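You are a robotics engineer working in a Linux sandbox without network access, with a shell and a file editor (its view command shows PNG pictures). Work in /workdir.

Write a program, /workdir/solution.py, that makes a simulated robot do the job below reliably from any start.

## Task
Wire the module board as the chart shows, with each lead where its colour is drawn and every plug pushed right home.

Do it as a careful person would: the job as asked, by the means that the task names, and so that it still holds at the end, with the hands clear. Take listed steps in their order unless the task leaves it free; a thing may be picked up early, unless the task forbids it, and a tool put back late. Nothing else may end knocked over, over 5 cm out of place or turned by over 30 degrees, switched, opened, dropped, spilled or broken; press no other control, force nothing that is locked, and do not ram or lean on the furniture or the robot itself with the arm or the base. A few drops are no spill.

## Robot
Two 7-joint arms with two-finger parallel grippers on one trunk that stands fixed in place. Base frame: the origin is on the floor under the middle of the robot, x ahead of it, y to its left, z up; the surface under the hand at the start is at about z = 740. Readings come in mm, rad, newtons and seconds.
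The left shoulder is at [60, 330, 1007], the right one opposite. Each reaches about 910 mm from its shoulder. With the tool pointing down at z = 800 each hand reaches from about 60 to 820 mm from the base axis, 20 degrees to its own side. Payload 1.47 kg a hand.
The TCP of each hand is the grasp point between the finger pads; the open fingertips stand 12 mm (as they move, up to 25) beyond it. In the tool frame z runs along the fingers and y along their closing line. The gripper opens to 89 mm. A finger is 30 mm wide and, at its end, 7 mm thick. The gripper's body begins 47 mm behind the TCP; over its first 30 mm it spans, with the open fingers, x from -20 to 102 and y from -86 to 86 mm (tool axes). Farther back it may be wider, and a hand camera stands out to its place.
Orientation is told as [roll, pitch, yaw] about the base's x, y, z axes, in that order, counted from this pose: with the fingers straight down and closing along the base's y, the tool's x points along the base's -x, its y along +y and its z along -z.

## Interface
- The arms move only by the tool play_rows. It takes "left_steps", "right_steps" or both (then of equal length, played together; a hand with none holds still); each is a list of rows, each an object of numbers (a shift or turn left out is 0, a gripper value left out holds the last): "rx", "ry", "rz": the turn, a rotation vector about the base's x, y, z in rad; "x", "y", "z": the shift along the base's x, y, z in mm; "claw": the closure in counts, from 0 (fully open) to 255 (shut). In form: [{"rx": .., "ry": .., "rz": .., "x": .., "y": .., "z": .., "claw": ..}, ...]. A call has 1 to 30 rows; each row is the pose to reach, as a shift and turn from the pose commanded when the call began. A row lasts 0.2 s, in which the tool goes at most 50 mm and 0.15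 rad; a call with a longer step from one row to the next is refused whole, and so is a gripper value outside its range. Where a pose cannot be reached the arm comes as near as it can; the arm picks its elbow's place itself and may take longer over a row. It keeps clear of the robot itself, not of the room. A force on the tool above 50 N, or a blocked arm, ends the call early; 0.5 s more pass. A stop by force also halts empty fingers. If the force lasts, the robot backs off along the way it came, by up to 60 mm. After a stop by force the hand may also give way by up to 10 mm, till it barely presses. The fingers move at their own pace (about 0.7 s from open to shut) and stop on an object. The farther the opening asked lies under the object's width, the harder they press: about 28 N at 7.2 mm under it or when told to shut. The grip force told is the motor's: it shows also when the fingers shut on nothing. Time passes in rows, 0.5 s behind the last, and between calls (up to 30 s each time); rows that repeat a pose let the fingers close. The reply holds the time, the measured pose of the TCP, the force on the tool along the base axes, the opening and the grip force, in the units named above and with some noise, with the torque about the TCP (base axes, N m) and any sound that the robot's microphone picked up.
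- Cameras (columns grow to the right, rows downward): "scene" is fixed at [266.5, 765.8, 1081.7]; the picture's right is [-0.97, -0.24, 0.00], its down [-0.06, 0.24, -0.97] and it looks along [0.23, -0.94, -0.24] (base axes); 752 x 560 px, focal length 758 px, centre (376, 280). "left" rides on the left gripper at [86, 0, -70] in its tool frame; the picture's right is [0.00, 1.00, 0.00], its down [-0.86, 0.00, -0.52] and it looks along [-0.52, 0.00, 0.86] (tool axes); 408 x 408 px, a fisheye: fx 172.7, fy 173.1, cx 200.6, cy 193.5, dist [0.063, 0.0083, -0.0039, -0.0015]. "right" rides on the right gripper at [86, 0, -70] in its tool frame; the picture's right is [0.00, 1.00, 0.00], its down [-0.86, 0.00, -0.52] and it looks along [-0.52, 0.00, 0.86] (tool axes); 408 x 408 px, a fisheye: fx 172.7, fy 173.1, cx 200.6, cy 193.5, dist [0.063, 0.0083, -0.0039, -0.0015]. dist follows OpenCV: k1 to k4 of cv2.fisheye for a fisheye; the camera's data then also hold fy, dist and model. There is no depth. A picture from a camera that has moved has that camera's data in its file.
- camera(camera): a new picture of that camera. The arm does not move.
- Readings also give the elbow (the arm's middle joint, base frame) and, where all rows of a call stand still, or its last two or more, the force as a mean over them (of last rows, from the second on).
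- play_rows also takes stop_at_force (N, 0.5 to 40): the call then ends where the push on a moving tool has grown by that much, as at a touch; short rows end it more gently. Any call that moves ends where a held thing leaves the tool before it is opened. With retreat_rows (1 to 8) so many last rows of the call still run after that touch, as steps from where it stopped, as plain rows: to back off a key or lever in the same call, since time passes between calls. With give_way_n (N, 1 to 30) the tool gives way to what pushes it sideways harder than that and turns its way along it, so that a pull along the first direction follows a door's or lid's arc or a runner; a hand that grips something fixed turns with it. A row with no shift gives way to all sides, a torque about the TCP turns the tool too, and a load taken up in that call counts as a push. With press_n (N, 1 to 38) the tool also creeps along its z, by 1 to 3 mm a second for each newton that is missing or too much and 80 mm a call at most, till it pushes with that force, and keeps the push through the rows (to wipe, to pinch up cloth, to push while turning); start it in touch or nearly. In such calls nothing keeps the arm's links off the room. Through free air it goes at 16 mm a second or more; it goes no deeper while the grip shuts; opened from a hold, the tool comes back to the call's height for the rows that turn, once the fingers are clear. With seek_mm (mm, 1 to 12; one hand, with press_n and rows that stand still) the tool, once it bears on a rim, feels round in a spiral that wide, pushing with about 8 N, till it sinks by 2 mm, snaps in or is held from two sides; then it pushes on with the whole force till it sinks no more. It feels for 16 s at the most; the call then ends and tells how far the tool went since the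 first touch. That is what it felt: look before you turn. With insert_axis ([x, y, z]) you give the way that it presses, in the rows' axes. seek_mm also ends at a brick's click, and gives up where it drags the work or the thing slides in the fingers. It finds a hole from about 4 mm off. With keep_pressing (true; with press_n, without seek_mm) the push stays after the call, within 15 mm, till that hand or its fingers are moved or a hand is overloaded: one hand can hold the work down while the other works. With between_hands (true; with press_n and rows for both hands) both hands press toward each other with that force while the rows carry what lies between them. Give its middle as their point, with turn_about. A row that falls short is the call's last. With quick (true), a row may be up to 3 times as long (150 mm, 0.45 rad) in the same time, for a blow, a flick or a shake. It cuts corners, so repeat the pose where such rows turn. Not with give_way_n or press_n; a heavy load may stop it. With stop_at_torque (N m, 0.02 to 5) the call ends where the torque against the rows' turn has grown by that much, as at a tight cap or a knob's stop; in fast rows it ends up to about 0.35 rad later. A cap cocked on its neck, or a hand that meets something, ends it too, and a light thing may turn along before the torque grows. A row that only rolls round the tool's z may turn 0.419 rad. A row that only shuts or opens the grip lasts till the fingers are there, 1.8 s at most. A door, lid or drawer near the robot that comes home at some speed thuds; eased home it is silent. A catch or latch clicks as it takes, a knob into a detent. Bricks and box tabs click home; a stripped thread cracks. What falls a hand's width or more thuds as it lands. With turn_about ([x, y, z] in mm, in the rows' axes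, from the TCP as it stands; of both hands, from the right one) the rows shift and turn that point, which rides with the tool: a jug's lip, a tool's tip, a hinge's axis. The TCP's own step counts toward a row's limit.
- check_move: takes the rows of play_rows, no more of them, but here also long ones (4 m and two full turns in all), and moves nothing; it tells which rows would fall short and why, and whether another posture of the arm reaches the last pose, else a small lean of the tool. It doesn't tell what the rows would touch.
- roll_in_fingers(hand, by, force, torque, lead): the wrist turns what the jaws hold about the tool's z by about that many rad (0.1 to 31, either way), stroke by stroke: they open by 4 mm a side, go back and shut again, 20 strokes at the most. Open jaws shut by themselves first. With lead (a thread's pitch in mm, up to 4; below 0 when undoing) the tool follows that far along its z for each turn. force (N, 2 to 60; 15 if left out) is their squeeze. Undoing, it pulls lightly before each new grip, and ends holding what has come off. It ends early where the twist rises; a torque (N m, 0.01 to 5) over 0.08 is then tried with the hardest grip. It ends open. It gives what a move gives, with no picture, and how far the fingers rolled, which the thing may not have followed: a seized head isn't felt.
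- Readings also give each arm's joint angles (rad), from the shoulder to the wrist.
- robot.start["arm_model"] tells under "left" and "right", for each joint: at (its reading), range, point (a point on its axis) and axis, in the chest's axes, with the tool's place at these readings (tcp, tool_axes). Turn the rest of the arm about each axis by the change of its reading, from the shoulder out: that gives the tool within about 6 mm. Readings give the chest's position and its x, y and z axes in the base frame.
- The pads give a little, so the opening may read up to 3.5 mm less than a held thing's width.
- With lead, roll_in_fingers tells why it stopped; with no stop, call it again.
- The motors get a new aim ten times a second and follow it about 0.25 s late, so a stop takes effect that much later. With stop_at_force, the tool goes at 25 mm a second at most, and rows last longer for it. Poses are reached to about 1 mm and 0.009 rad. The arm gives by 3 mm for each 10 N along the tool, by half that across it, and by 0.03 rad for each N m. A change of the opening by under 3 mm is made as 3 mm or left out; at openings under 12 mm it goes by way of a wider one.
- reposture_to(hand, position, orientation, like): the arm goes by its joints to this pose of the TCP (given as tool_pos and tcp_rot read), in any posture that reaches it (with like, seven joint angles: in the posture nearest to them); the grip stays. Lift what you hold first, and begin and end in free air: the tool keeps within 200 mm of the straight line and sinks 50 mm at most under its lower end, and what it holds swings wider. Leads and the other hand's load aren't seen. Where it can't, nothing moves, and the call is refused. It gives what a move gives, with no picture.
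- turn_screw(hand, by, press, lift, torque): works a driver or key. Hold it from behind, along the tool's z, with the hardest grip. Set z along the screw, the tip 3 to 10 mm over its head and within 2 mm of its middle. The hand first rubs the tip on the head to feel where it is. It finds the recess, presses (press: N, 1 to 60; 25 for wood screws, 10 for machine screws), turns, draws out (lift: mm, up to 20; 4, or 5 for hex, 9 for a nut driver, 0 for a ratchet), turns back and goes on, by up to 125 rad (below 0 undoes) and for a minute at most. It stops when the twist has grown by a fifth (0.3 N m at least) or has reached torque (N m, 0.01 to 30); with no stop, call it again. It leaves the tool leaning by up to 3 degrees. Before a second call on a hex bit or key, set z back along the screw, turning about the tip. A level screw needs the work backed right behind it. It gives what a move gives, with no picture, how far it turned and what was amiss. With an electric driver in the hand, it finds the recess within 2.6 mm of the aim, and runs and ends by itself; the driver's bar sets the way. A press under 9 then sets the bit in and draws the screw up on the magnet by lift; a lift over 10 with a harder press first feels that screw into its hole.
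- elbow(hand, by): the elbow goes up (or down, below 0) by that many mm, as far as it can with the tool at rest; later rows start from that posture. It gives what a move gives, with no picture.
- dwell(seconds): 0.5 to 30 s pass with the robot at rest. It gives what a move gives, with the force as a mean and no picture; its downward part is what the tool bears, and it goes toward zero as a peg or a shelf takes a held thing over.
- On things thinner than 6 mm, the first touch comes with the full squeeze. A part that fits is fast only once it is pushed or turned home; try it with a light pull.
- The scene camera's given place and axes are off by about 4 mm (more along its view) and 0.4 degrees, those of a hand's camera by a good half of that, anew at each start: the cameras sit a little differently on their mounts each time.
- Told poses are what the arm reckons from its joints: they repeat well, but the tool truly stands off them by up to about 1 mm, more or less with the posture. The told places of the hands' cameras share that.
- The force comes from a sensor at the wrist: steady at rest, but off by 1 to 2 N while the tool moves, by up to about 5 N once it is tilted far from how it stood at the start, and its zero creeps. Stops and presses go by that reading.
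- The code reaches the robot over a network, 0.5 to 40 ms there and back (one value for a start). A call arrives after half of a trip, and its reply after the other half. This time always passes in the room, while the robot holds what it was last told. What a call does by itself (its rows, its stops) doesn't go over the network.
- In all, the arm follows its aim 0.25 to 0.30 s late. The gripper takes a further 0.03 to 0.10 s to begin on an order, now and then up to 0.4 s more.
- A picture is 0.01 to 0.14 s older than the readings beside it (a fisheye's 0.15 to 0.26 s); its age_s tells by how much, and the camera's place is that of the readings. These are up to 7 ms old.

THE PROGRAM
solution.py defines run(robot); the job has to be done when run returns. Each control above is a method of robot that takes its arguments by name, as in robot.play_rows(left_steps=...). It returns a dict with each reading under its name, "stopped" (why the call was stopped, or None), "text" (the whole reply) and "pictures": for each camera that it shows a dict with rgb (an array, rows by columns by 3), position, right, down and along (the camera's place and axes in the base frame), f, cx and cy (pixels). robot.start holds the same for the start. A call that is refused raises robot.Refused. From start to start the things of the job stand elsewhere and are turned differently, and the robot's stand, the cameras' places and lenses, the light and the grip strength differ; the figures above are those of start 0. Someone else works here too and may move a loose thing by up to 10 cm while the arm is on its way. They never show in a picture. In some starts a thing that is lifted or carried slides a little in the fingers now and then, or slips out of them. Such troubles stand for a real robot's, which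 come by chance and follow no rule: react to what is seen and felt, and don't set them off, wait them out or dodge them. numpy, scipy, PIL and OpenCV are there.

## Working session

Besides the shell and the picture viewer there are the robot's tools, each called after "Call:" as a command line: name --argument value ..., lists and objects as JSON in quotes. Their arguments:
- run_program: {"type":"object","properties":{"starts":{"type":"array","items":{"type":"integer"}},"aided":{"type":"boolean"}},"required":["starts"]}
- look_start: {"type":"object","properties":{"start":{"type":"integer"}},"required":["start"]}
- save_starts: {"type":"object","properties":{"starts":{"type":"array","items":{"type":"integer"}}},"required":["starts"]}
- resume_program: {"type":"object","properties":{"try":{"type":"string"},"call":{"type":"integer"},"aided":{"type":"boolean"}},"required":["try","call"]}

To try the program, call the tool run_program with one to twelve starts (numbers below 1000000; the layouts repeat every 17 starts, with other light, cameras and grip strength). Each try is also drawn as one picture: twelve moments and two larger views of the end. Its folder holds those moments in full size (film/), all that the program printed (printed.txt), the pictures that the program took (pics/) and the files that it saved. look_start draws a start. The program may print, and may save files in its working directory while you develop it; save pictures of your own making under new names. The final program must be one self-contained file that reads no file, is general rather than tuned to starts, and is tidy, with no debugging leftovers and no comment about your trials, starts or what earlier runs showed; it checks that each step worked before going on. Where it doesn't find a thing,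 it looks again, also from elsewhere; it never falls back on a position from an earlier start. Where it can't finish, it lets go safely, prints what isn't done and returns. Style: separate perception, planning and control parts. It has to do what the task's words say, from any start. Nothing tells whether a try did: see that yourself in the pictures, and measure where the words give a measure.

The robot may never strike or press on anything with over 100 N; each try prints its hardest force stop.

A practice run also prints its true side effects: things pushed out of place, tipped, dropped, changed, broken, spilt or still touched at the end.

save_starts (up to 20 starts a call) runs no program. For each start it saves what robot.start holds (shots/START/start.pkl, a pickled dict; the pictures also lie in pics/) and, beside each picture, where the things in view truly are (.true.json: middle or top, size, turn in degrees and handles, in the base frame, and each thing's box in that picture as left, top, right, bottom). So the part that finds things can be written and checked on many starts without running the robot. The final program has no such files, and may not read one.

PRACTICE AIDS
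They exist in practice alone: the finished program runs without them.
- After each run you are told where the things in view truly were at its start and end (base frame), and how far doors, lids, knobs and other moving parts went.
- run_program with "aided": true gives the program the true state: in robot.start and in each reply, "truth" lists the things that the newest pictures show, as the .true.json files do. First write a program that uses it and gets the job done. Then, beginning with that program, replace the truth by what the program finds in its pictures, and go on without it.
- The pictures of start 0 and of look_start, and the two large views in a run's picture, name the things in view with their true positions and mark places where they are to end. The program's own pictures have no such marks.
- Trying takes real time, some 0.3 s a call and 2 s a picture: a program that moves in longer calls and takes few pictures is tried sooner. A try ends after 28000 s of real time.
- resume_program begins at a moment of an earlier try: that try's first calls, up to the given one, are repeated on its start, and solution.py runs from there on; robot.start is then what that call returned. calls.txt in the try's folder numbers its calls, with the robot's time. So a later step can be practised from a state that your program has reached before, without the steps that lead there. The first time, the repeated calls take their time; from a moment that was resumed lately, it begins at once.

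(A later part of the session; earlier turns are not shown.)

View /workdir/v/m.png

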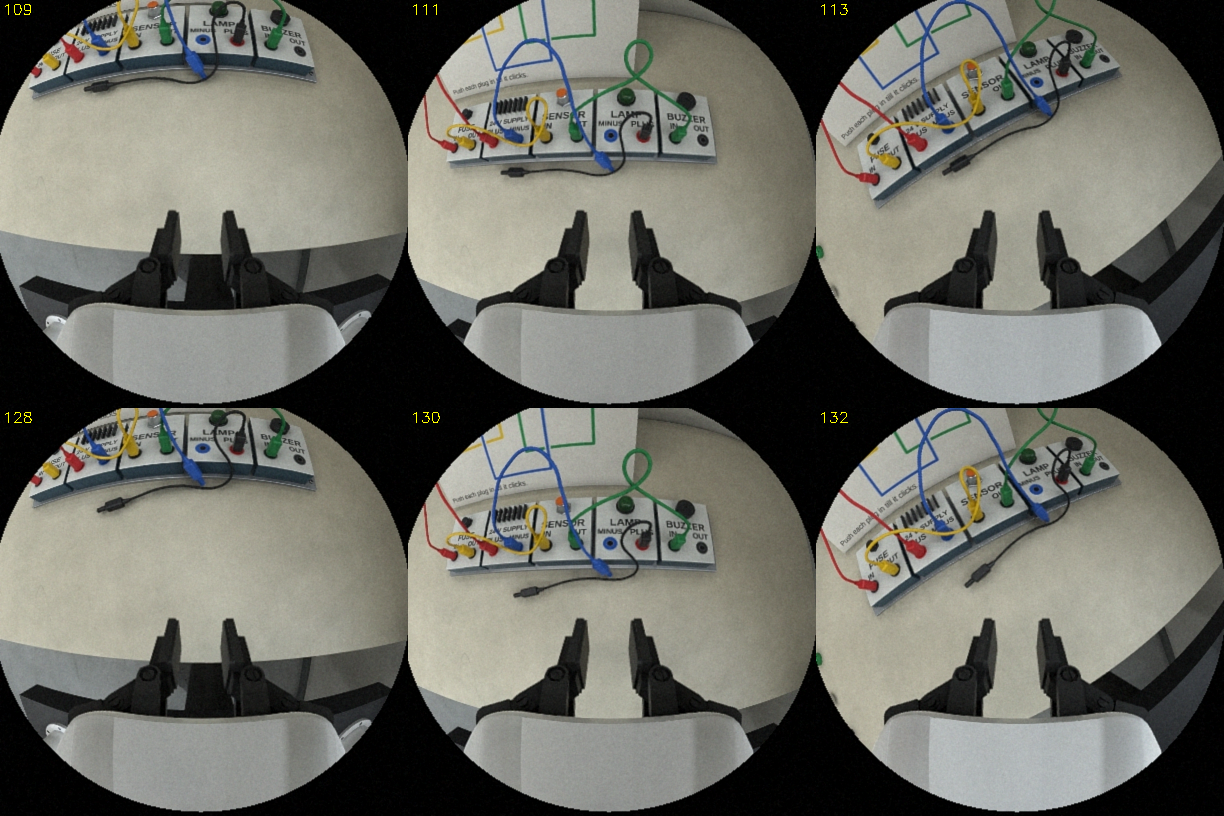

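```bash
cd /workdir && ls && wc -l src/*.py && cat src/p1.py && cat build.py
```

```text
ba0.py
build.py
cam0.py
e1.py
e2.py
e3.py
e4.py
e5.py
lg.sh
lib0.py
lib1.py
log.txt
mkexp.py
mont.py
old
pics
runs
shots
sm.sh
sol.py
solution.py
src
start0
t.py
t1.py
t2.py
t3.py
t4.py
t5.py
t6.py
t7.py
t8.py
tl.py
v
vw.py
x1.py
   59 src/dbg.py
  174 src/p1.py
  421 src/p2.py
  396 src/p3.py
  101 src/p4.py
  449 src/p5.py
 1600 total
"""Wire a module board as its chart shows, with every plug pushed home.

The hand cameras are calibrated on the board's sockets and the wiring is read off the chart.
Each plug is then taken where it lies, stood on its nose and pressed in till it clicks.
Lengths are in mm and angles in rad; a pose is a 4 x 4 matrix in the base frame.
"""
import itertools
from collections import Counter
from dataclasses import dataclass, field, replace
from functools import lru_cache

import cv2
import numpy as np
from scipy.optimize import least_squares
from scipy.spatial.transform import Rotation

# ======================================================================================
# Shapes and geometry
# ======================================================================================

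COLOURS = ("red", "yellow", "green", "blue", "black")
SIDES = {"left": 1, "right": -1}
OTHER_SIDE = {"left": "right", "right": "left"}
DEG = np.pi / 180
UP = np.array([0.0, 0.0, 1.0])
FINGERS_DOWN = np.diag([-1.0, 1.0, -1.0])
BENCH_HEIGHT = 740.0

# A plug's frame has its origin in the middle and x toward the nose.
TIP, FRONT, REAR, TAIL = 28.0, 12.0, -18.0, -28.0
BODY_HALF, NOSE_RADIUS, CORD_RADIUS = 7.0, 4.0, 2.0
CORD_LENGTH = 300.0

# The board's frame has its origin amid the row of sockets, x toward the chart and z up.
SOCKETS = np.array([[0.0, (2 - i // 2) * 98 + (-24 if i % 2 else 24), 0.0] for i in range(10)])
RING_RADIUS = 11.0
BENCH = -36.0
MODULES = np.array([[-26.0, -243.0, BENCH], [84.0, 243.0, -1.0]])
BASE_PLATE = np.array([[-31.0, -265.0, BENCH], [90.0, 265.0, BENCH + 4]])
RAISED_PARTS = np.array([[42.0, -230.0, BENCH], [86.0, 230.0, 32.0]])
WORK_ZONE = np.array([[-330.0, -480.0, BENCH], [75.0, 450.0, 90.0]])

FINGER_END, FINGER_HALF_WIDTH = 25.0, 15.0


def unit(vectors):
    vectors = np.asarray(vectors, float)
    return vectors / (np.linalg.norm(vectors, axis=-1, keepdims=True) + 1e-12)


def wrap(angle):
    return (angle + np.pi) % (2 * np.pi) - np.pi


def rotation(vector):
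    return cv2.Rodrigues(np.array(vector, float))[0]


def rotation_vector(matrix):
    return Rotation.from_matrix(matrix).as_rotvec()


def make_pose(position, axes=np.eye(3)):
    pose = np.eye(4)
    pose[:3, :3], pose[:3, 3] = axes, position
    return pose


def aimed(position, heading, pitch=0.0, roll=0.0):
    """The pose whose x axis has this heading and dips by this pitch."""
    axes = rotation([0, 0, heading]) @ rotation([0, pitch, 0]) @ rotation([roll, 0, 0])
    return make_pose(position, axes)


def heading_of(pose):
    return np.arctan2(pose[1, 0], pose[0, 0])


def pitch_of(pose):
    return -np.arcsin(np.clip(pose[2, 0], -1, 1))


def shifted(pose, shift):
    return make_pose(pose[:3, 3] + shift, pose[:3, :3])


def carried(pose, points):
    """Points given in a pose's frame, in the outer frame."""
    return np.asarray(points, float) @ pose[:3, :3].T + pose[:3, 3]


def within(pose, points):
    """Points of the outer frame, in a pose's frame."""
    return (np.asarray(points, float) - pose[:3, 3]) @ pose[:3, :3]


def distance(a, b):
    return np.linalg.norm(np.asarray(a, float) - b, axis=-1)


def box_distance(points, box):
    """Signed distance of points from a box given by its two corners."""
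    beyond = np.maximum(box[0] - points, points - box[1])
    return np.linalg.norm(np.maximum(beyond, 0), axis=-1) + np.minimum(beyond.max(axis=-1), 0)


def prism(corners, y_from, y_to, step=11.0):
    """A grid of points that fills a four-cornered (x, z) outline drawn out along y."""
    a, b, c, d = np.array(corners, float)
    u, v, w = np.meshgrid(*(np.linspace(0, 1, int(np.ceil(length / step)) + 1)
                            for length in (distance(a, b), distance(a, d), abs(y_to - y_from))))
    u, v, w = u.reshape(-1, 1), v.reshape(-1, 1), w.ravel()
    flat = (1 - v) * ((1 - u) * a + u * b) + v * ((1 - u) * d + u * c)
    return np.column_stack([flat[:, 0], y_from + w * (y_to - y_from), flat[:, 1]])


def block(x_from, x_to, y_from, y_to, z_from, z_to, step=11.0):
    corners = [(x_from, z_from), (x_to, z_from), (x_to, z_to), (x_from, z_to)]
    return prism(corners, y_from, y_to, step)


@lru_cache(maxsize=None)
def hand_parts(gap):
    """The convex parts of a hand at this opening, as points in the tool frame."""
    inner, wide = gap / 2, FINGER_HALF_WIDTH
    finger = [block(-wide, wide, inner, inner + 7, 17, FINGER_END, 5),
              block(-wide, wide, inner, inner + 13, -12, 17, 8),
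              block(-13, 13, inner, inner + 22, -28, -12),
              block(-10, 10, 4, inner + 51, -50, -28)]
    return finger + [part * [1, -1, 1] for part in finger] + [
        block(-25, 35, -54, 54, -150, -47, 18),
        block(-56, -30, -15, 15, -118, -80, 15),
        prism([(74, -73), (95, -62), (111, -84), (91, -96)], -12, 12),
        prism([(35, -112), (88, -82), (93, -91), (40, -122)], -5, 5)]


def circle(x, radius, count=8):
    angles = np.arange(count) * 2 * np.pi / count
    return np.column_stack([np.full(count, x), radius * np.cos(angles), radius * np.sin(angles)])


def rounded_square(x, half, corner):
    flat = half - corner
    return np.array([(x, a * y, b * z) for y, z in ((half, flat), (flat, half))
                     for a in (-1, 1) for b in (-1, 1)])


PLUG_PARTS = (np.vstack([rounded_square(x, BODY_HALF, 1.5) for x in (REAR, FRONT)]),
              np.vstack([circle(FRONT, NOSE_RADIUS), circle(TIP, NOSE_RADIUS)]),
              np.vstack([circle(REAR, NOSE_RADIUS), circle(TAIL, 2.5)]),
              np.vstack([circle(TAIL, CORD_RADIUS), circle(TAIL - 9, CORD_RADIUS)]))


@dataclass(eq=False)
class Plug:
    colour: str
    pose: np.ndarray
    match: float = 1.0

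    @property
    def middle(self):
        return self.pose[:3, 3]

    @property
    def axis(self):
        return self.pose[:3, 0]


class Unfinished(Exception):
    """The job cannot be carried on."""


class Setback(Exception):
    """A step went wrong in a way that a new attempt may mend."""
import sys,glob,re
final='final' in sys.argv
out=''
for f in sorted(glob.glob('/workdir/src/p[0-9].py')):
    out+=open(f).read()
if final:
    out=''.join(l for l in out.splitlines(True) if '#DBG' not in l)
else:
    out+=open('/workdir/src/dbg.py').read()
open('/workdir/sol.py','w').write(out)
if 'put' in sys.argv or final: open('/workdir/solution.py','w').write(out)
```

```bash
cd /workdir && cat src/p2.py
```

```text
# ======================================================================================
# Perception
# ======================================================================================

def sample(image, pixels):
    """The image's values at these (column, row) places; zero outside it."""
    flat = pixels.reshape(-1, 2).astype(np.float32)
    padded = np.resize(flat, (-(-len(flat) // 1024), 1024, 2))
    values = cv2.remap(image, padded, None, cv2.INTER_LINEAR, borderValue=0)
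    depth = image.shape[2:]
    return values.reshape(-1, *depth)[:len(flat)].reshape(pixels.shape[:-1] + depth)


def smoothstep(values, low, high):
    return np.clip((values - low) / (high - low), 0, 1).astype(np.float32)


def colour_evidence(rgb, colour, free, span):
    """How surely each white-balanced pixel has this colour; span is the widest black thing."""
    red, green, blue = cv2.split(rgb)
    value = np.maximum(np.maximum(red, green), blue) + 6
    if colour == "black":
        kernel = np.ones((span | 1, span | 1), np.uint8)
        surround = np.where(free, cv2.blur(value, (3, 3)), np.median(value[free]) if free.any() else 1)
        surround = cv2.morphologyEx(surround.astype(np.float32), cv2.MORPH_CLOSE, kernel)
        chroma = (value - 6 - np.minimum(np.minimum(red, green), blue)) / (value + 20)
        return smoothstep(value / surround, 0.68, 0.42) * smoothstep(chroma, 0.34, 0.22)
    lead, low, high = {"red": (red - np.maximum(green, blue), 0.24, 0.52),
                       "yellow": (np.minimum(red, green) - blue, 0.22, 0.48),
                       "green": (green - np.maximum(red, blue), 0.05, 0.27),
                       "blue": (blue - np.maximum(red, green), 0.08, 0.36)}[colour]
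    return smoothstep(lead / value, low, high)


class View:
    """A picture, the camera that took it, and which of its pixels the robot leaves free."""

    def __init__(self, camera, picture, robot_parts=()):
        self.camera = camera
        self.rgb = np.asarray(picture["rgb"], np.float32)
        self.shape = self.rgb.shape[:2]
        self.told = make_pose(picture["position"],
                              np.array([picture[k] for k in ("right", "down", "along")]).T)
        self.pose = self.told
        self.focal = (picture["f"], picture.get("fy", picture["f"]))
        self.centre = (picture["cx"], picture["cy"])
        self.fisheye = tuple(picture["dist"]) if picture.get("model") == "fisheye" else ()
        self.robot_parts = robot_parts

    def remount(self, error):
        """Correct the camera's told place by a shift and a turn in its own axes."""
        self.pose = self.told @ make_pose(error[:3], rotation(error[3:]))

    def project(self, points):
        local = within(self.pose, points)
        if not self.fisheye:
            return local[..., :2] / np.maximum(local[..., 2:], 1) * self.focal + self.centre
        radius = np.hypot(local[..., 0], local[..., 1]) + 1e-9
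        angle = np.minimum(np.arctan2(radius, local[..., 2]), 1.7)
        scale = angle * np.polyval(self.fisheye[::-1] + (1,), angle * angle) / radius
        return local[..., :2] * scale[..., None] * self.focal + self.centre

    def pixel_size(self, point):
        return distance(point, self.pose[:3, 3]) / self.focal[0]

    def covered_by(self, parts, margin):
        """The pixels that convex parts cover, widened by a margin in pixels."""
        mask = np.zeros(self.shape, np.uint8)
        for points in parts:
            ahead = points[within(self.pose, points)[:, 2] > 12]
            if len(ahead) > 2:
                outline = np.clip(self.project(ahead), -3000, 3000).round().astype(np.int32)
                cv2.fillConvexPoly(mask, cv2.convexHull(outline), 1)
        return cv2.dilate(mask, np.ones((2 * margin + 1,) * 2, np.uint8)) > 0

    def free_pixels(self):
        free = ~self.covered_by(self.robot_parts, 2)
        if self.fisheye:
            rows, columns = np.indices(self.shape)
            free &= np.hypot(columns - self.centre[0], rows - self.centre[1]) < 1.16 * self.focal[0]
        return free.astype(np.float32)

    def flattened(self, plane, xs, ys):
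        """The picture laid onto a grid in a pose's x-y plane, and where that grid is in view."""
        x, y = np.meshgrid(xs, ys)
        pixels = self.project(carried(plane, np.dstack([x, y, np.zeros_like(x)])))
        return sample(self.rgb, pixels), sample(self.free_pixels(), pixels) > 0.9


# ---- The board and the cameras' mounts -----------------------------------------------

def find_rings(view, plane, xs, ys):
    """The middles of the dark or coloured socket rings that lie on a 1 mm grid in a plane."""
    flat, seen = view.flattened(plane, xs, ys)
    grey = flat.min(axis=2)
    reach = int(RING_RADIUS) + 4
    radius = np.hypot(*np.mgrid[-reach:reach + 1, -reach:reach + 1])
    template = smoothstep(radius, RING_RADIUS - 1, RING_RADIUS + 1)
    band = ((radius > 6) & (radius < reach)).astype(np.float32)
    score = np.nan_to_num(cv2.matchTemplate(grey, template, cv2.TM_CCOEFF_NORMED, mask=band))
    score[np.abs(score) > 1.01] = 0
    peaks = (score == cv2.dilate(score, np.ones((21, 21), np.uint8))) & (score > 0.85)
    middles = []
    for j, i in np.argwhere(peaks[1:-1, 1:-1]) + 1:
        window = np.s_[j:j + 2 * reach + 1, i:i + 2 * reach + 1]
        if seen[window][band > 0].all() and grey[window].std() > 0.2 * grey[window].mean():
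            di, dj = (0.5 * (a - c) / min(a - 2 * b + c, -1e-6)
                      for a, b, c in (score[j, i - 1:i + 2], score[j - 1:j + 2, i]))
            middles.append([xs[i + reach] + di, ys[j + reach] + dj, 0])
    return carried(plane, np.reshape(middles, (-1, 3)))


def find_board(views):
    """The board's rough pose, or None unless both ends of the socket row are certain."""
    plane = make_pose([0, 0, BENCH_HEIGHT - BENCH])
    rings = np.vstack([find_rings(view, plane, np.arange(430.0, 880), np.arange(-520.0, 520))
                       for view in views])
    guesses = []
    for ring, socket, heading in itertools.product(rings, SOCKETS, np.arange(-20, 21) * DEG):
        board = aimed(ring - rotation([0, 0, heading]) @ socket, heading)
        misses = distance(carried(board, SOCKETS)[:, None], rings).min(axis=1)
        if max(misses[0], misses[-1]) < 20:
            guesses.append((np.maximum(0, 1 - misses / 25).sum(), board))
    score, board = max(guesses, key=lambda guess: guess[0], default=(0, None))
    return board if score > 5 else None


def sight_sockets(view, board):
    """Which sockets a view shows, and at which pixels."""
    rings = find_rings(view, board, np.arange(-40.0, 41), np.arange(-265.0, 266))
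    misses = distance(rings[:, None], carried(board, SOCKETS))
    near = misses.min(axis=1) < 18
    return misses.argmin(axis=1)[near], view.project(rings[near])


def calibrate(views, board, height_spread):
    """The board's exact pose and each camera's mount error, from the sockets in many views."""
    cameras = sorted({view.camera for view in views})
    mount_spread = [2, 2, 4, 0.006, 0.006, 0.006]
    spread = np.r_[50, 50, height_spread, 0.3, np.tile(mount_spread, len(cameras))]
    guess = np.r_[board[:3, 3], heading_of(board), np.zeros(6 * len(cameras))]

    def unpack(scaled):
        values = guess + scaled * spread
        mounts = dict(zip(cameras, values[4:].reshape(-1, 6)))
        for view in views:
            view.remount(mounts[view.camera])
        return aimed(values[:3], values[3]), mounts

    def misses(scaled):
        sockets = carried(unpack(scaled)[0], SOCKETS)
        seen = [(view.project(sockets[numbers]) - pixels).ravel()
                for view, (numbers, pixels) in zip(views, sightings)]
        return np.concatenate(seen + [0.25 * scaled])

    scaled = np.zeros(len(guess))
    for _ in range(2):
        sightings = [sight_sockets(view, board) for view in views]
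        scaled = least_squares(misses, scaled, loss="soft_l1", f_scale=0.3).x
        board, mounts = unpack(scaled)
    useful = Counter(view.camera for view, (numbers, _) in zip(views, sightings) if len(numbers) > 2)
    return board, mounts, useful


def white_of(views, board):
    """A camera's colour cast, from the board's neutral top."""
    spots = carried(board, [(x, y + 16 * side, 0) for _, y, _ in SOCKETS
                            for side in (-1, 1) for x in (-14, 8)])
    colours = []
    for view in views:
        pixels = view.project(spots)
        colours.append(sample(view.rgb, pixels)[sample(view.free_pixels(), pixels) > 0.9])
    colours = np.vstack(colours)
    bright = colours[colours.sum(axis=1) >= np.median(colours.sum(axis=1))]
    return np.median(bright / bright.mean(axis=1, keepdims=True), axis=0).astype(np.float32)


# ---- The chart -----------------------------------------------------------------------

def read_chart(view, board, white):
    """The colours of the chart's ten socket dots from left to right, or None."""
    sheet = board @ aimed([130, 0, BENCH], 0, -64 * DEG)
    flat, seen = view.flattened(sheet, np.arange(40.0, 400), np.arange(520.0, -520, -1))
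    dots = []
    for colour in COLOURS:
        blobs = cv2.GaussianBlur(colour_evidence(flat / white, colour, seen, 31) * seen, None, 3)
        peaks = (blobs == cv2.dilate(blobs, np.ones((15, 15), np.uint8))) & (blobs > 0.65)
        dots += [(blobs[j, i], colour, (j, i)) for j, i in np.argwhere(peaks)]
    dots = sorted(sorted(dots, reverse=True)[:60], key=lambda dot: dot[2][0])
    places = np.array([dot[2] for dot in dots], float)
    rows = []
    for first, last in itertools.combinations(range(len(dots)), 2):
        length, along = distance(places[last], places[first]), unit(places[last] - places[first])
        if not 200 < length < 520 or along[0] < 0.9:
            continue
        offsets = places[first:last + 1] - places[first]
        members = first + np.flatnonzero(np.abs(offsets @ [along[1], -along[0]]) < 4)
        colours = [dots[k][1] for k in members]
        if sorted(colours) == sorted(2 * COLOURS):
            steps = np.diff(places[members] @ along) + 1e-6
            if np.abs(np.log(np.abs(steps[1:] / steps[:-1]))).max() < 0.3:
                rows.append((sum(dots[k][0] for k in members), tuple(colours)))
    return max(rows)[1] if rows else None


# ---- The plugs -----------------------------------------------------------------------

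@lru_cache(maxsize=None)
def board_marks(colour):
    """The parts of the board that could pass for a plug of this colour, in the board's frame."""
    edges = np.linspace(MODULES[0, 1], MODULES[1, 1], 11)
    marks = [circle(0, RING_RADIUS + 1, 12)[:, ::-1] + socket for socket in SOCKETS]
    marks += [block(*RAISED_PARTS[:, 0], a, b, 0, RAISED_PARTS[1, 2], 50)
              for a, b in zip(edges, edges[1:])]
    if colour in ("black", "blue"):
        marks += [block(BASE_PLATE[0, 0], MODULES[0, 0], a, b, BENCH, -2, 50)
                  for a, b in zip(edges, edges[1:])]
        marks += [block(*MODULES[:, 0], y - 2, y + 2, -3 if abs(y) < 200 else BENCH, -2, 50)
                  for y in edges[::2]]
    return marks


class Sight:
    """What one view shows of one colour, and where the view can tell."""

    def __init__(self, view, colour, white, board, ignore=()):
        self.view = view
        free = view.free_pixels()
        self.value = colour_evidence(view.rgb / white, colour, free > 0, 45 if view.fisheye else 35)
        marks = [carried(board, mark) for mark in board_marks(colour)]
        marks += [carried(plug.pose, part) for plug in ignore for part in PLUG_PARTS]
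        self.known = free * ~view.covered_by(marks, 1)
        self.both = np.dstack([self.value * self.known, self.known])

    def at(self, points):
        """Evidence (times its certainty) and certainty at points in space."""
        return np.moveaxis(sample(self.both, self.view.project(points)), -1, 0)

    def weight(self, point):
        """How exactly this view places a thing at this point, per mm."""
        mount_error = 0.5 if self.view.fisheye else 1.5
        return 1 / np.hypot(mount_error, 0.5 * self.view.pixel_size(point))


def likely_middles(sights, board):
    """Points that look like the inside of a plug's body from every view that shows them."""
    step = 3.0
    x, y = np.meshgrid(*(np.arange(low, high, step) for low, high in WORK_ZONE.T[:2]))
    found = []
    for height in BENCH + BODY_HALF + np.array([0, 6, 13, 20, 28, 36, 45, 55, 67, 80]):
        points = carried(board, np.dstack([x, y, np.full_like(x, height)]))
        shown = np.array([[cv2.GaussianBlur(layer, None, 3.5 / step) for layer in sight.at(points)]
                          for sight in sights])
        lacking = (shown[:, 1] - shown[:, 0]).max(axis=0)
        score = shown[:, 0].sum(axis=0) / (shown[:, 1].sum(axis=0) + 0.3) - 0.5 * lacking
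        clear = box_distance(within(board, points), MODULES) > BODY_HALF - 3
        good = clear & (score > 0.36) & (score > cv2.dilate(score, np.ones((5, 5), np.uint8)) - 0.08)
        found.append(np.column_stack([points[good], score[good] - 0.002 * (height - BENCH)]))
    found = np.vstack(found)
    return found[np.argsort(-found[:, 3])[:260], :3]


# Probes on and around a plug: along its axis, across it, and whether the plug is there.
PROBES = np.array([(s, across, 1) for s in (-14, -3, 8) for across in (-4, 4)]
                  + [(s, 0, 1) for s in (-34, -24, 16, 20, 25)]
                  + [(s, side * across, -1) for side in (-1, 1)
                     for s, across in ((-27, 8), (-12, 13), (6, 13), (22, 9))]
                  + [(35, 0, -1), (39, 0, -1)], float)


def plug_guesses(sights, board):
    """Rough plug poses as (score, middle, heading, pitch), the best first."""
    middles = likely_middles(sights, board)
    if not len(middles):
        return []
    angles = np.array([(heading, pitch * DEG) for pitch in (-40, -20, 0, 20, 40, 60, 80)
                       for heading in np.arange(0, 360, 12 / np.cos(pitch * DEG)) * DEG])
    axes = Rotation.from_euler("ZY", angles).apply([1, 0, 0])
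    total, weight = np.zeros((2, len(middles), len(axes)))
    for sight in sights:
        across = np.cross(axes, unit(middles - sight.view.pose[:3, 3])[:, None])
        points = (middles[:, None, None] + axes[:, None] * PROBES[:, :1]
                  + unit(across)[:, :, None] * PROBES[:, 1:2])
        value, known = sight.at(points)
        trust = sight.weight(middles)[:, None] * np.linalg.norm(across, axis=-1)
        total += trust * ((2 * value - known) @ PROBES[:, 2])
        weight += trust * (0.7 * known.sum(axis=-1) + 0.3 * len(PROBES))
    height = within(board, middles)[:, 2:] - BENCH - BODY_HALF
    sunk = np.maximum(0, TIP * np.abs(axes[:, 2]) - 4 - height)
    score = total / weight - 0.02 * sunk - 0.001 * height - 0.05 * np.abs(axes[:, 2])
    best = score.argmax(axis=1)
    return sorted(((score[k, b], middles[k], *angles[b]) for k, b in enumerate(best)),
                  key=lambda guess: -guess[0])


def outline_distance(view, pose, pixels):
    """How many pixels outside a plug's outline these pixels are."""
    nearest = np.inf
    for part in PLUG_PARTS:
        corners = view.project(carried(pose, part))
        corners = corners[cv2.convexHull(corners.astype(np.float32), returnPoints=False).ravel()]
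        outward = unit(np.roll(corners, -1, axis=0) - corners)[:, ::-1] * [1, -1]
        nearest = np.minimum(nearest, (pixels @ outward.T - (corners * outward).sum(axis=1)).max(axis=1))
    return nearest


class Patch:
    """The pixels of a sight around a plug, for comparing them with the plug's outline."""

    def __init__(self, sight, pose):
        view = self.view = sight.view
        margin = 1.5 + 4 / view.pixel_size(pose[:3, 3])
        corners = view.project(carried(pose, np.vstack(PLUG_PARTS[:3])))
        low = np.clip(corners.min(axis=0) - margin, 0, view.shape[::-1]).astype(int)
        high = np.clip(corners.max(axis=0) + margin + 1, 0, view.shape[::-1]).astype(int)
        pixels = np.mgrid[low[0]:high[0], low[1]:high[1]].reshape(2, -1).T
        near = outline_distance(view, pose, pixels) < margin
        known = sight.known[pixels[:, 1], pixels[:, 0]] > 0
        self.pixels = pixels[near & known]
        self.value = sight.value[self.pixels[:, 1], self.pixels[:, 0]]
        self.shown = len(self.pixels) / max(1, near.sum())
        self.trust = sight.weight(pose[:3, 3])
        self.scale = 0.25 * view.pixel_size(pose[:3, 3]) ** 1.5 * self.trust

    def outline(self, pose):
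        return 0.5 - 0.5 * np.tanh(outline_distance(self.view, pose, self.pixels) / 1.1)

    def misses(self, pose):
        return self.scale * (self.outline(pose) - self.value)

    def match(self, pose):
        outline = self.outline(pose)
        common = np.minimum(outline, self.value).sum()
        return common / (outline.sum() + 0.5 * (self.value.sum() - common) + 1e-6)


def patches_around(sights, pose):
    return [patch for patch in (Patch(sight, pose) for sight in sights) if patch.shown > 0.15]


def outline_match(sights, pose):
    """How well a plug in this pose agrees with the sights, from 0 to 1."""
    patches = patches_around(sights, pose)
    trust = [patch.trust * patch.shown for patch in patches]
    return np.dot(trust, [patch.match(pose) for patch in patches]) / (sum(trust) + 0.03)


def fit_outline(sights, pose_of, spread):
    """Fit pose_of(values) to the sights, each value being about zero within its spread."""
    scaled = np.zeros(len(spread))
    for _ in range(2):
        patches = patches_around(sights, pose_of(scaled * spread))

        def misses(trial):
            pose = pose_of(trial * spread)
            return np.concatenate([patch.misses(pose) for patch in patches] + [trial])

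        scaled = least_squares(misses, scaled, ftol=2e-3, max_nfev=10).x
    pose = pose_of(scaled * spread)
    return pose, outline_match(sights, pose)


def fit_plug(sights, board, middle, heading, pitch):
    """The plug pose near a guess that fits the sights best, and how well it matches them."""
    pose, match = fit_outline(
        sights, lambda v: aimed(middle + v[:3], heading + v[3], pitch + v[4], v[5]),
        np.array([8, 8, 4, 0.4, 0.2, 0.15]))
    resting = board[2, 3] + BENCH + BODY_HALF
    if pose[2, 3] - resting + 0.5 * TIP * abs(pose[2, 0]) < 3:
        start, heading = np.r_[pose[:2, 3], resting], heading_of(pose)
        pose, match = fit_outline(
            sights, lambda v: aimed(start + [v[0], v[1], 0], heading + v[2]), np.array([8, 8, 0.4]))
    return pose, match


def fit_either_way(colour, sights, board, middle, heading, pitch):
    """The better of the fits with the nose at the one end or at the other."""
    ahead = fit_plug(sights, board, middle, heading, pitch)
    pose = ahead[0]
    behind = fit_plug(sights, board, carried(pose, [FRONT + REAR, 0, 0]),
                      heading_of(pose) + np.pi, -pitch_of(pose))
    return Plug(colour, *max(ahead, behind, key=lambda fit: fit[1]))


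def find_plugs(colour, sights, board, count):
    """Up to so many loose plugs of a colour, the surest first."""
    guesses, plugs = plug_guesses(sights, board), []
    for _ in range(count + 2):
        if not guesses or guesses[0][0] < 0.3 or sum(p.match > 0.75 for p in plugs) >= count:
            break
        _, middle, heading, pitch = guesses[0]
        plug = fit_either_way(colour, sights, board, middle, heading, pitch)
        if plug.match > 0.55 and all(distance(plug.middle, p.middle) > 11 for p in plugs):
            plugs.append(plug)
        taken = np.array([[REAR - 4, -10, -14], [FRONT + 6, 10, 14]])
        guesses = [guess for guess in guesses if distance(guess[1], middle) > 8
                   and box_distance(within(plug.pose, guess[1]), taken) > 0]
    return sorted(plugs, key=lambda plug: -plug.match)[:count]


def fit_held(sights, expected):
    """The pose of a plug in the fingers, which may have slid or tipped, and its match."""
    fits = []
    for slide, tip in ((0, 0), (7, 0), (-7, 0), (0, 0.35), (0, -0.35)):
        start = expected @ aimed([slide, 0, 0], 0, tip)
        pose, match = fit_outline(sights, lambda v: start @ aimed(v[:3], v[3], v[4]),
                                  np.array([3, 0.7, 3, 0.03, 0.1]))
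        fits.append((pose, match - 0.04 * bool(slide or tip)))
        if fits[0][1] > 0.8:
            break
    return max(fits, key=lambda fit: fit[1])


def fit_standing(sights, home):
    """How far a plug stands proud of its home in a socket, and its match."""
    fits = [fit_outline(sights, lambda v: shifted(home, v + proud * UP), np.array([0.4, 0.4, 5]))
            for proud in (0, 6)]
    pose, match = max(fits, key=lambda fit: fit[1])
    return pose[2, 3] - home[2, 3], match
```

```bash
cd /workdir && cat src/p3.py
```

```text
# ======================================================================================
# Planning
# ======================================================================================

OPEN, NARROW = 30.0, 22.0
HELD_GAP = 2 * BODY_HALF
NOSE_LENGTH = TIP - FRONT
LIFT, HOVER = 45.0, 110.0

# Ways of gripping with what they cost: the hand's lean over the cord in degrees, and how much
# deeper than the bench would allow the fingers reach at which opening.
LEANS = {30: 0.0, 22: 0.5, 36: 0.9, 14: 1.5}
AWKWARD_LEANS = {**LEANS, 44: 1.5}
MOVING_LEANS = {10: 0.0, 30: 0.3, -10: 0.3, -30: 0.6, -50: 1.0}
REACHES = ((5, OPEN, 0.0), (2.5, OPEN, 0.4), (0, OPEN, 0.8), (5, NARROW, 1.2), (0, NARROW, 2.0))

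# What the arms keep off, in the board's frame: the board, the chart and the bench's flanks.
KEEP_OFF = (MODULES, BASE_PLATE, RAISED_PARTS,
            np.array([[-330.0, -2000, -800], [2000, 2000, BENCH]]),
            np.array([[115.0, -450, BENCH], [2000, 450, 260]]),
            np.array([[-330.0, 440, BENCH], [2000, 2000, 40]]),
            np.array([[-2000.0, -2000, -800], [2000, -585, 2000]]))


class Arm:
    """One arm's kinematics."""

    def __init__(self, start, side):
        model = start["arm_model"][side]
        chest = make_pose(start["chest position"], np.array(start["chest axes"]).T)
        self.side, self.sign = side, SIDES[side]
        self.rest = np.array(model["at"])
        self.low, self.high = np.array(model["range"]).T
        self.pivots = carried(chest, model["point"])
        self.axes = unit(np.array(model["axis"]) @ chest[:3, :3].T)
        tool_axes = Rotation.from_matrix(np.array(model["tool_axes"]).T).as_matrix()
        self.tool = chest @ make_pose(model["tcp"], tool_axes)

    def forward(self, joints):
        """The tool's pose and the joints' pivots and axes in a posture."""
        turn, shift = np.eye(3), np.zeros(3)
        pivots, axes = np.empty((2, 7, 3))
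        for i, angle in enumerate(joints - self.rest):
            pivots[i], axes[i] = turn @ self.pivots[i] + shift, turn @ self.axes[i]
            turn = turn @ rotation(angle * self.axes[i])
            shift = pivots[i] - turn @ self.pivots[i]
        return make_pose(shift, turn) @ self.tool, pivots, axes

    def cramp(self, joints, margin):
        """By how much each joint is nearer to its limits than the margin."""
        return joints - np.clip(joints, self.low + margin, self.high - margin)

    def solve(self, tool, seed):
        """A posture near the seed that reaches a pose with the elbow up and in, or None."""
        joints = np.array(seed, float)
        for _ in range(30):
            reached, pivots, axes = self.forward(joints)
            miss = np.r_[tool[:3, 3] - reached[:3, 3],
                         200 * cv2.Rodrigues(tool[:3, :3] @ reached[:3, :3].T)[0].ravel()]
            cramp = self.cramp(joints, 0.35)
            outboard = max(0, self.sign * (pivots[3, 1] - pivots[0, 1]) - 20)
            elbow = self.sign * np.cross(axes, pivots[3] - pivots)[:, 1] * (np.arange(7) < 3)
            rows = np.vstack([np.cross(axes, reached[:3, 3] - pivots).T, 200 * axes.T,
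                              0.05 * elbow * (outboard > 0), 2.5 * np.eye(7)[2],
                              np.diag(12.0 * (cramp != 0)), 1.5 * np.eye(7)])
            wanted = np.r_[miss, -0.05 * outboard, -2.5 * joints[2], -12 * cramp, 1.5 * (seed - joints)]
            step = np.linalg.solve(rows.T @ rows + 4 * np.eye(7), rows.T @ wanted)
            size = np.abs(step).max()
            if size < 0.02:
                reachable = np.linalg.norm(miss) < 6 and not self.cramp(joints, 0.1).any()
                return joints + step if reachable else None
            joints = joints + step * min(1, 0.4 / size)
        return None

    def postures(self, tool):
        """The elbow-up postures that reach a pose, one for each way round of the wrist."""
        wrist = carried(tool, [0, 0, -250]) - self.pivots[0]
        base = -self.sign * np.arctan2(wrist[1], wrist[0])
        found = []
        for twist in (0.0, -2.0, 2.0):
            seed = np.array([base, 0.3, 0, 2.0, twist, 0.5, 0])
            reached, _, axes = self.forward(seed)
            roll = rotation_vector(tool[:3, :3] @ reached[:3, :3].T) @ axes[6]
            for roll in [roll] + [roll - 2 * np.pi * np.sign(roll)] * int(abs(roll) > 2.3):
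                joints = self.solve(tool, np.r_[seed[:6], np.clip(roll, -2.7, 2.7)])
                if joints is not None and all(np.abs(joints - other).max() > 1 for other in found):
                    found.append(joints)
        return found

    def balls(self, joints):
        """Middles and radii of balls that enclose the arm from its elbow to the hand."""
        tool, pivots, _ = self.forward(joints)
        forearm = np.linspace(pivots[3], pivots[4], 6)
        wrist = carried(tool, [[0, 0, -250], [0, 0, -205], [0, 0, -160]])
        return np.vstack([forearm, wrist]), np.array([65, 65, 60, 55, 55, 55, 55, 48, 45.0])


@lru_cache(maxsize=None)
def hand_points(gap):
    return np.vstack(hand_parts(gap))


def plug_clearance(points, plugs):
    """How far the nearest of these points is from the nearest of these plugs."""
    body = np.array([[REAR, -BODY_HALF, -BODY_HALF], [FRONT, BODY_HALF, BODY_HALF]])
    shaft = np.array([[TAIL, -NOSE_RADIUS, -NOSE_RADIUS], [TIP, NOSE_RADIUS, NOSE_RADIUS]])
    nearest = 100.0
    for plug in plugs:
        local = within(plug.pose, points)
        local = local[np.abs(local).max(axis=1) < 70]
        if len(local):
            nearest = min(nearest, box_distance(local, body).min(), box_distance(local, shaft).min())
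    return nearest


@dataclass
class Bench:
    """What is known of the work: the board, the wiring asked for and where the plugs are."""
    board: np.ndarray
    wiring: tuple = ()
    seated: dict = field(default_factory=dict)
    loose: list = field(default_factory=list)
    failed_grasps: list = field(default_factory=list)

    def socket(self, number):
        return carried(self.board, SOCKETS[number])

    def open_sockets(self, colour):
        return [n for n, c in enumerate(self.wiring) if c == colour and n not in self.seated]

    def other_end(self, plug):
        """Where the other plug of this plug's lead is, or None."""
        return next((other for other in [*self.seated.values(), *self.loose]
                     if other.colour == plug.colour and other is not plug), None)

    def anchored(self, plug):
        """Whether the other plug of this plug's lead is in a socket."""
        return self.other_end(plug) in self.seated.values()

    def home(self, number, facing):
        """The pose of a plug that is home in a socket, turned this far from facing the robot."""
        heading = heading_of(self.board) + facing + np.pi
        return aimed(self.socket(number) + FRONT * UP, heading, np.pi / 2)

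    def clearance(self, points, besides=None):
        """How far points are from all that is fixed, but for one plug."""
        local = within(self.board, points)
        standing = [plug for plug in self.seated.values() if plug is not besides]
        return min(plug_clearance(points, standing),
                   *(box_distance(local, box).min() for box in KEEP_OFF))

    def loose_clearance(self, points, besides=None):
        return plug_clearance(points, [plug for plug in self.loose if plug is not besides])


def arm_clearance(bench, arm, joints, obstacles):
    """How far an arm's links are from the bench and from other balls."""
    middles, radii = arm.balls(joints)
    apart = distance(middles[:, None], obstacles[0]) - radii[:, None] - obstacles[1]
    local = within(bench.board, middles)
    return min(apart.min() - 60, *((box_distance(local, box) - radii).min() for box in KEEP_OFF))


def viewpoint(board, x, y, height, heading, lean, camera_turn):
    """A tool pose over the bench; with a camera turn of 180 degrees the camera is on top."""
    axes = rotation([0, 0, heading * DEG]) @ rotation([0, -lean * DEG, 0]) @ FINGERS_DOWN
    return board @ make_pose([x, y, BENCH + height], axes @ rotation([0, 0, camera_turn * DEG]))


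def plan_transit(bench, arm, start, goal, obstacles):
    """Postures that lead the empty hand from one posture to another over everything."""
    cords = np.array([[-70.0, -250, BENCH], [60, 250, 110 if bench.seated else 0]])

    def room(joints):
        hand = carried(arm.forward(joints)[0], hand_points(OPEN)[::3])
        return min(bench.clearance(hand), box_distance(within(bench.board, hand), cords).min() + 25,
                   arm_clearance(bench, arm, joints, obstacles) + 25)

    def clear(a, b):
        needed = min(40, room(a) - 5, room(b) - 5)
        steps = int(np.abs(b - a).max() / 0.12) + 3
        return all(room(joints) > needed for joints in np.linspace(a, b, steps)[1:-1])

    def raised(joints, height):
        return arm.solve(shifted(arm.forward(joints)[0], [-0.3 * height, 0, height]), joints)

    for up, down in ((0, 0), (60, 0), (0, 60), (60, 60), (130, 60), (60, 130), (130, 130), (200, 200)):
        path = [start] + [raised(joints, height) for joints, height in ((start, up), (goal, down))
                          if height] + [goal]
        if all(joints is not None for joints in path) and all(map(clear, path, path[1:])):
            return path[1:]
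    return None


def grip_pose(lean, depth=0.0, advance=0.0, flipped=False):
    """The tool's pose in a plug's frame: leaning back over the cord, clear of the plug's front."""
    axes = rotation([0, -lean * DEG, 0]) @ FINGERS_DOWN
    ends = np.array([[x, 0, FINGER_END] for x in (-FINGER_HALF_WIDTH, FINGER_HALF_WIDTH)]) @ axes.T
    position = [FRONT - 2 + advance - ends[:, 0].max(), 0, 2 - BODY_HALF - depth - ends[:, 2].min()]
    return make_pose(position, axes @ rotation([0, 0, np.pi * flipped]))


@dataclass(eq=False)
class Grasp:
    """A way to take a plug; frame is the plug's pose as the closing jaws will leave it."""
    plug: Plug
    frame: np.ndarray
    grip: np.ndarray
    opening: float
    cost: float = 0.0

    @property
    def way_out(self):
        return unit(self.frame[:3, 2] + 0.5 * UP)

    def tool(self, standoff=0.0):
        return shifted(self.frame @ self.grip, standoff * self.way_out)


@dataclass(eq=False)
class Job:
    """One plug's way into a socket, or to a better place on the bench if socket is None."""
    grasp: Grasp
    side: str
    socket: int
    goal: np.ndarray
    turn: float
    cost: float
    route: list = None

    @property
    def plug(self):
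        return self.grasp.plug


def grasp_cost(bench, grasp):
    """How tight or unpromising a grasp is, or None if the hand would hit something."""
    tool = grasp.tool()
    hand = carried(tool, hand_points(grasp.opening))
    if bench.clearance(hand, grasp.plug) < 1.5:
        return None
    swept = np.vstack([hand + standoff * grasp.way_out for standoff in (3, 20, 40)])
    fixed, loose = bench.clearance(swept, grasp.plug), bench.loose_clearance(swept, grasp.plug)
    if fixed < 2.5 or loose < -1:
        return None
    repeats = sum(distance(tool[:3, 3], failed[:3, 3]) < 20 and np.trace(tool[:3, :3].T @ failed[:3, :3]) > 2.9
                  for failed in bench.failed_grasps)
    return max(0, 4.5 - fixed) + max(0, 4 - loose) + 2.5 * repeats


def find_grasps(bench, plug, leans, awkward):
    """The clear grasps of a plug; awkward ones are rolled, nearer the nose or camera forward."""
    level = aimed(plug.middle, heading_of(plug.pose), pitch_of(plug.pose))
    frames = [level @ aimed([0, 0, 0], 0, 0, roll * DEG) for roll in range(0, 360 if awkward else 1, 20)]
    frames = [frame for frame in frames if abs(frame[2, 1]) < 0.4 and frame[2, 2] > -0.2]
    variants = ((0, False), (7, False), (0, True), (7, True)) if awkward else ((0, False),)
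    grasps = []
    for frame, lean, (advance, flipped) in itertools.product(frames, leans, variants):
        options = []
        for depth, opening, cost in REACHES:
            grasp = Grasp(plug, frame, grip_pose(lean, depth, advance, flipped), opening)
            tightness = grasp_cost(bench, grasp)
            if tightness is not None:
                grasp.cost = (cost + tightness + leans[lean] + 3 * abs(frame[2, 1])
                              + 0.4 * advance + 1.5 * flipped)
                options.append(grasp)
                if tightness == 0:
                    break
        grasps += sorted(options, key=lambda option: option.cost)[:1]
    return sorted(grasps, key=lambda grasp: grasp.cost)[:60]


def jobs_toward(bench, grasp, socket, goal, cost):
    """The jobs that take a grasped plug to a goal, with either hand and either way round."""
    def tail_heading(frame):
        return np.arctan2(frame[0, 1], -frame[1, 1])

    tail, other = wrap(tail_heading(grasp.frame)), bench.other_end(grasp.plug)
    if other is not None:
        toward = other.middle - grasp.plug.middle
        bearing = np.arctan2(toward[1], toward[0])
        tail = bearing + wrap(tail - bearing)
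    easy = tail_heading(goal) - tail
    for turn, twisting in ((easy, 0), (easy - 2 * np.pi * np.sign(easy), 4)):
        if abs(turn) < 235 * DEG:
            for side, sign in SIDES.items():
                reaching = max(0, -sign * (goal[1, 3] + grasp.frame[1, 3]) / 2) / 150
                yield Job(grasp, side, socket, goal, turn,
                          grasp.cost + cost + twisting + abs(turn) / 2 + reaching)


def insertion_jobs(bench, plug, awkward=False):
    """The ways to take a loose plug straight to a socket."""
    other = bench.other_end(plug)
    for grasp in find_grasps(bench, plug, AWKWARD_LEANS if awkward else LEANS, awkward):
        for socket, facing in itertools.product(bench.open_sockets(plug.colour), (0, 15, -15, 30, -30)):
            goal = bench.home(socket, facing * DEG)
            hand = carried(goal @ grasp.grip, hand_points(OPEN))
            room = min(bench.clearance(hand + 9 * UP) - 1, bench.loose_clearance(hand, plug) + 3)
            if room < 2.5:
                continue
            dragging = 3 if other is None else distance(other.middle, goal[:3, 3]) / 80
            cost = max(0, 8 - room) / 2 + abs(facing * DEG) + dragging * (not bench.anchored(plug))
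            yield from jobs_toward(bench, grasp, socket, goal, cost)


def clearing_jobs(bench, plug, grasps):
    """The ways to lay a plug down on the open bench."""
    here = within(bench.board, plug.middle)
    x = -125 if bench.anchored(plug) else -200
    for y in np.clip(here[1], -180, 180) + np.array([0, -60, 60]):
        place = carried(bench.board, [x, y, BENCH + BODY_HALF + 5])
        if bench.anchored(plug) and distance(place, bench.other_end(plug).middle) > 0.7 * CORD_LENGTH:
            continue
        crowding = max(0, 45 - bench.loose_clearance(place[None], plug)) / 8
        for grasp, heading in itertools.product(grasps[:12], np.array([180, 135, -135, 0]) * DEG):
            goal = aimed(place, heading_of(bench.board) + heading)
            if bench.clearance(carried(goal @ grasp.grip, hand_points(OPEN)), plug) > 1:
                yield from jobs_toward(bench, grasp, None, goal, crowding + abs(y - here[1]) / 100)


def socket_grasps(plug):
    """The grasps of a plug that stands in a socket, with room to press it further."""
    return [Grasp(plug, plug.pose, grip_pose(lean, 4, -8), NARROW + 4, cost) for lean, cost in LEANS.items()]


def carry_poses(bench, job):
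    """The plug's poses from just lifted to just over its goal; it is turned away from the board."""
    start, goal = job.grasp.frame, job.goal
    lift = UP if job.plug in bench.seated.values() else job.grasp.way_out
    first, last = within(bench.board, [start[:3, 3] + LIFT * lift, goal[:3, 3]])
    turned = np.array([min(first[0], -120 if bench.anchored(job.plug) else -150),
                       (first[1] + last[1]) / 2, max(first[2], 45)])
    turn = rotation_vector(goal[:3, :3] @ start[:3, :3].T)
    if abs(job.turn) > np.pi / 2 and turn[2] * job.turn < 0:
        turn -= 2 * np.pi * unit(turn)
    steps = max(3, int(np.ceil(np.linalg.norm(turn) / 0.75)))
    poses = [make_pose(carried(bench.board, first + (turned - first) * min(1, 1.5 * t)),
                       rotation(turn * t) @ start[:3, :3]) for t in np.linspace(0, 1, steps + 1)]
    if job.socket is None:
        return poses + [shifted(goal, 25 * UP)]
    return poses + [make_pose(carried(bench.board, [-55, last[1], 62]), goal[:3, :3]),
                    shifted(goal, (NOSE_LENGTH + 16) * UP)]


def follow(bench, arm, tools, joints, obstacles):
    """The postures that lead through these poses, each with its strain, or None."""
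    steps = []
    for tool in tools:
        before, joints = joints, arm.solve(tool, joints)
        if joints is None or np.abs(joints - before).max() > 1.3:
            return None
        room = arm_clearance(bench, arm, joints, obstacles)
        if room < 5:
            return None
        steps.append((joints, 8 * np.sum(arm.cramp(joints, 0.6) ** 2) + max(0, 40 - room) / 15
                      + 1.2 * joints[2] ** 2 + np.abs(joints - before).max() ** 2))
    return steps


def rehearse(bench, arm, job, obstacles):
    """The job with its route (tool poses and postures from grasp to goal) and full cost, or None."""
    tools = [pose @ job.grasp.grip for pose in [job.grasp.frame, *carry_poses(bench, job), job.goal]]
    if min(bench.clearance(carried(tool, hand_points(HELD_GAP)), job.plug) for tool in tools[1:-1]) < 6:
        return None
    rehearsed = []
    for joints in arm.postures(tools[-1]):
        steps = follow(bench, arm, tools[::-1], joints, obstacles)
        if steps and arm.solve(job.grasp.tool(HOVER), steps[-2][0]) is not None:
            postures, strain = zip(*steps[::-1])
            rehearsed.append(replace(job, route=list(zip(tools, postures)),
                                     cost=job.cost + np.mean(strain) + (strain[0] + strain[-1]) / 2))
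    return min(rehearsed, key=lambda job: job.cost, default=None)


def cheapest(bench, arms, jobs):
    """The cheapest of these jobs that passes its rehearsal, or None."""
    best = None
    for count, job in enumerate(sorted(jobs, key=lambda job: job.cost)[:400]):
        if best is not None and (job.cost > best.cost - 0.8 or count > 100):
            break
        job = rehearse(bench, arms[job.side], job, park_balls(arms[OTHER_SIDE[job.side]]))
        if job is not None and (best is None or job.cost < best.cost):
            best = job
    return best


def park_pose(side):
    return viewpoint(np.eye(4), 400, SIDES[side] * 340, 1100 - BENCH, 0, 20, 180)


@lru_cache(maxsize=None)
def park_balls(arm):
    return arm.balls(arm.postures(park_pose(arm.side))[0])
```

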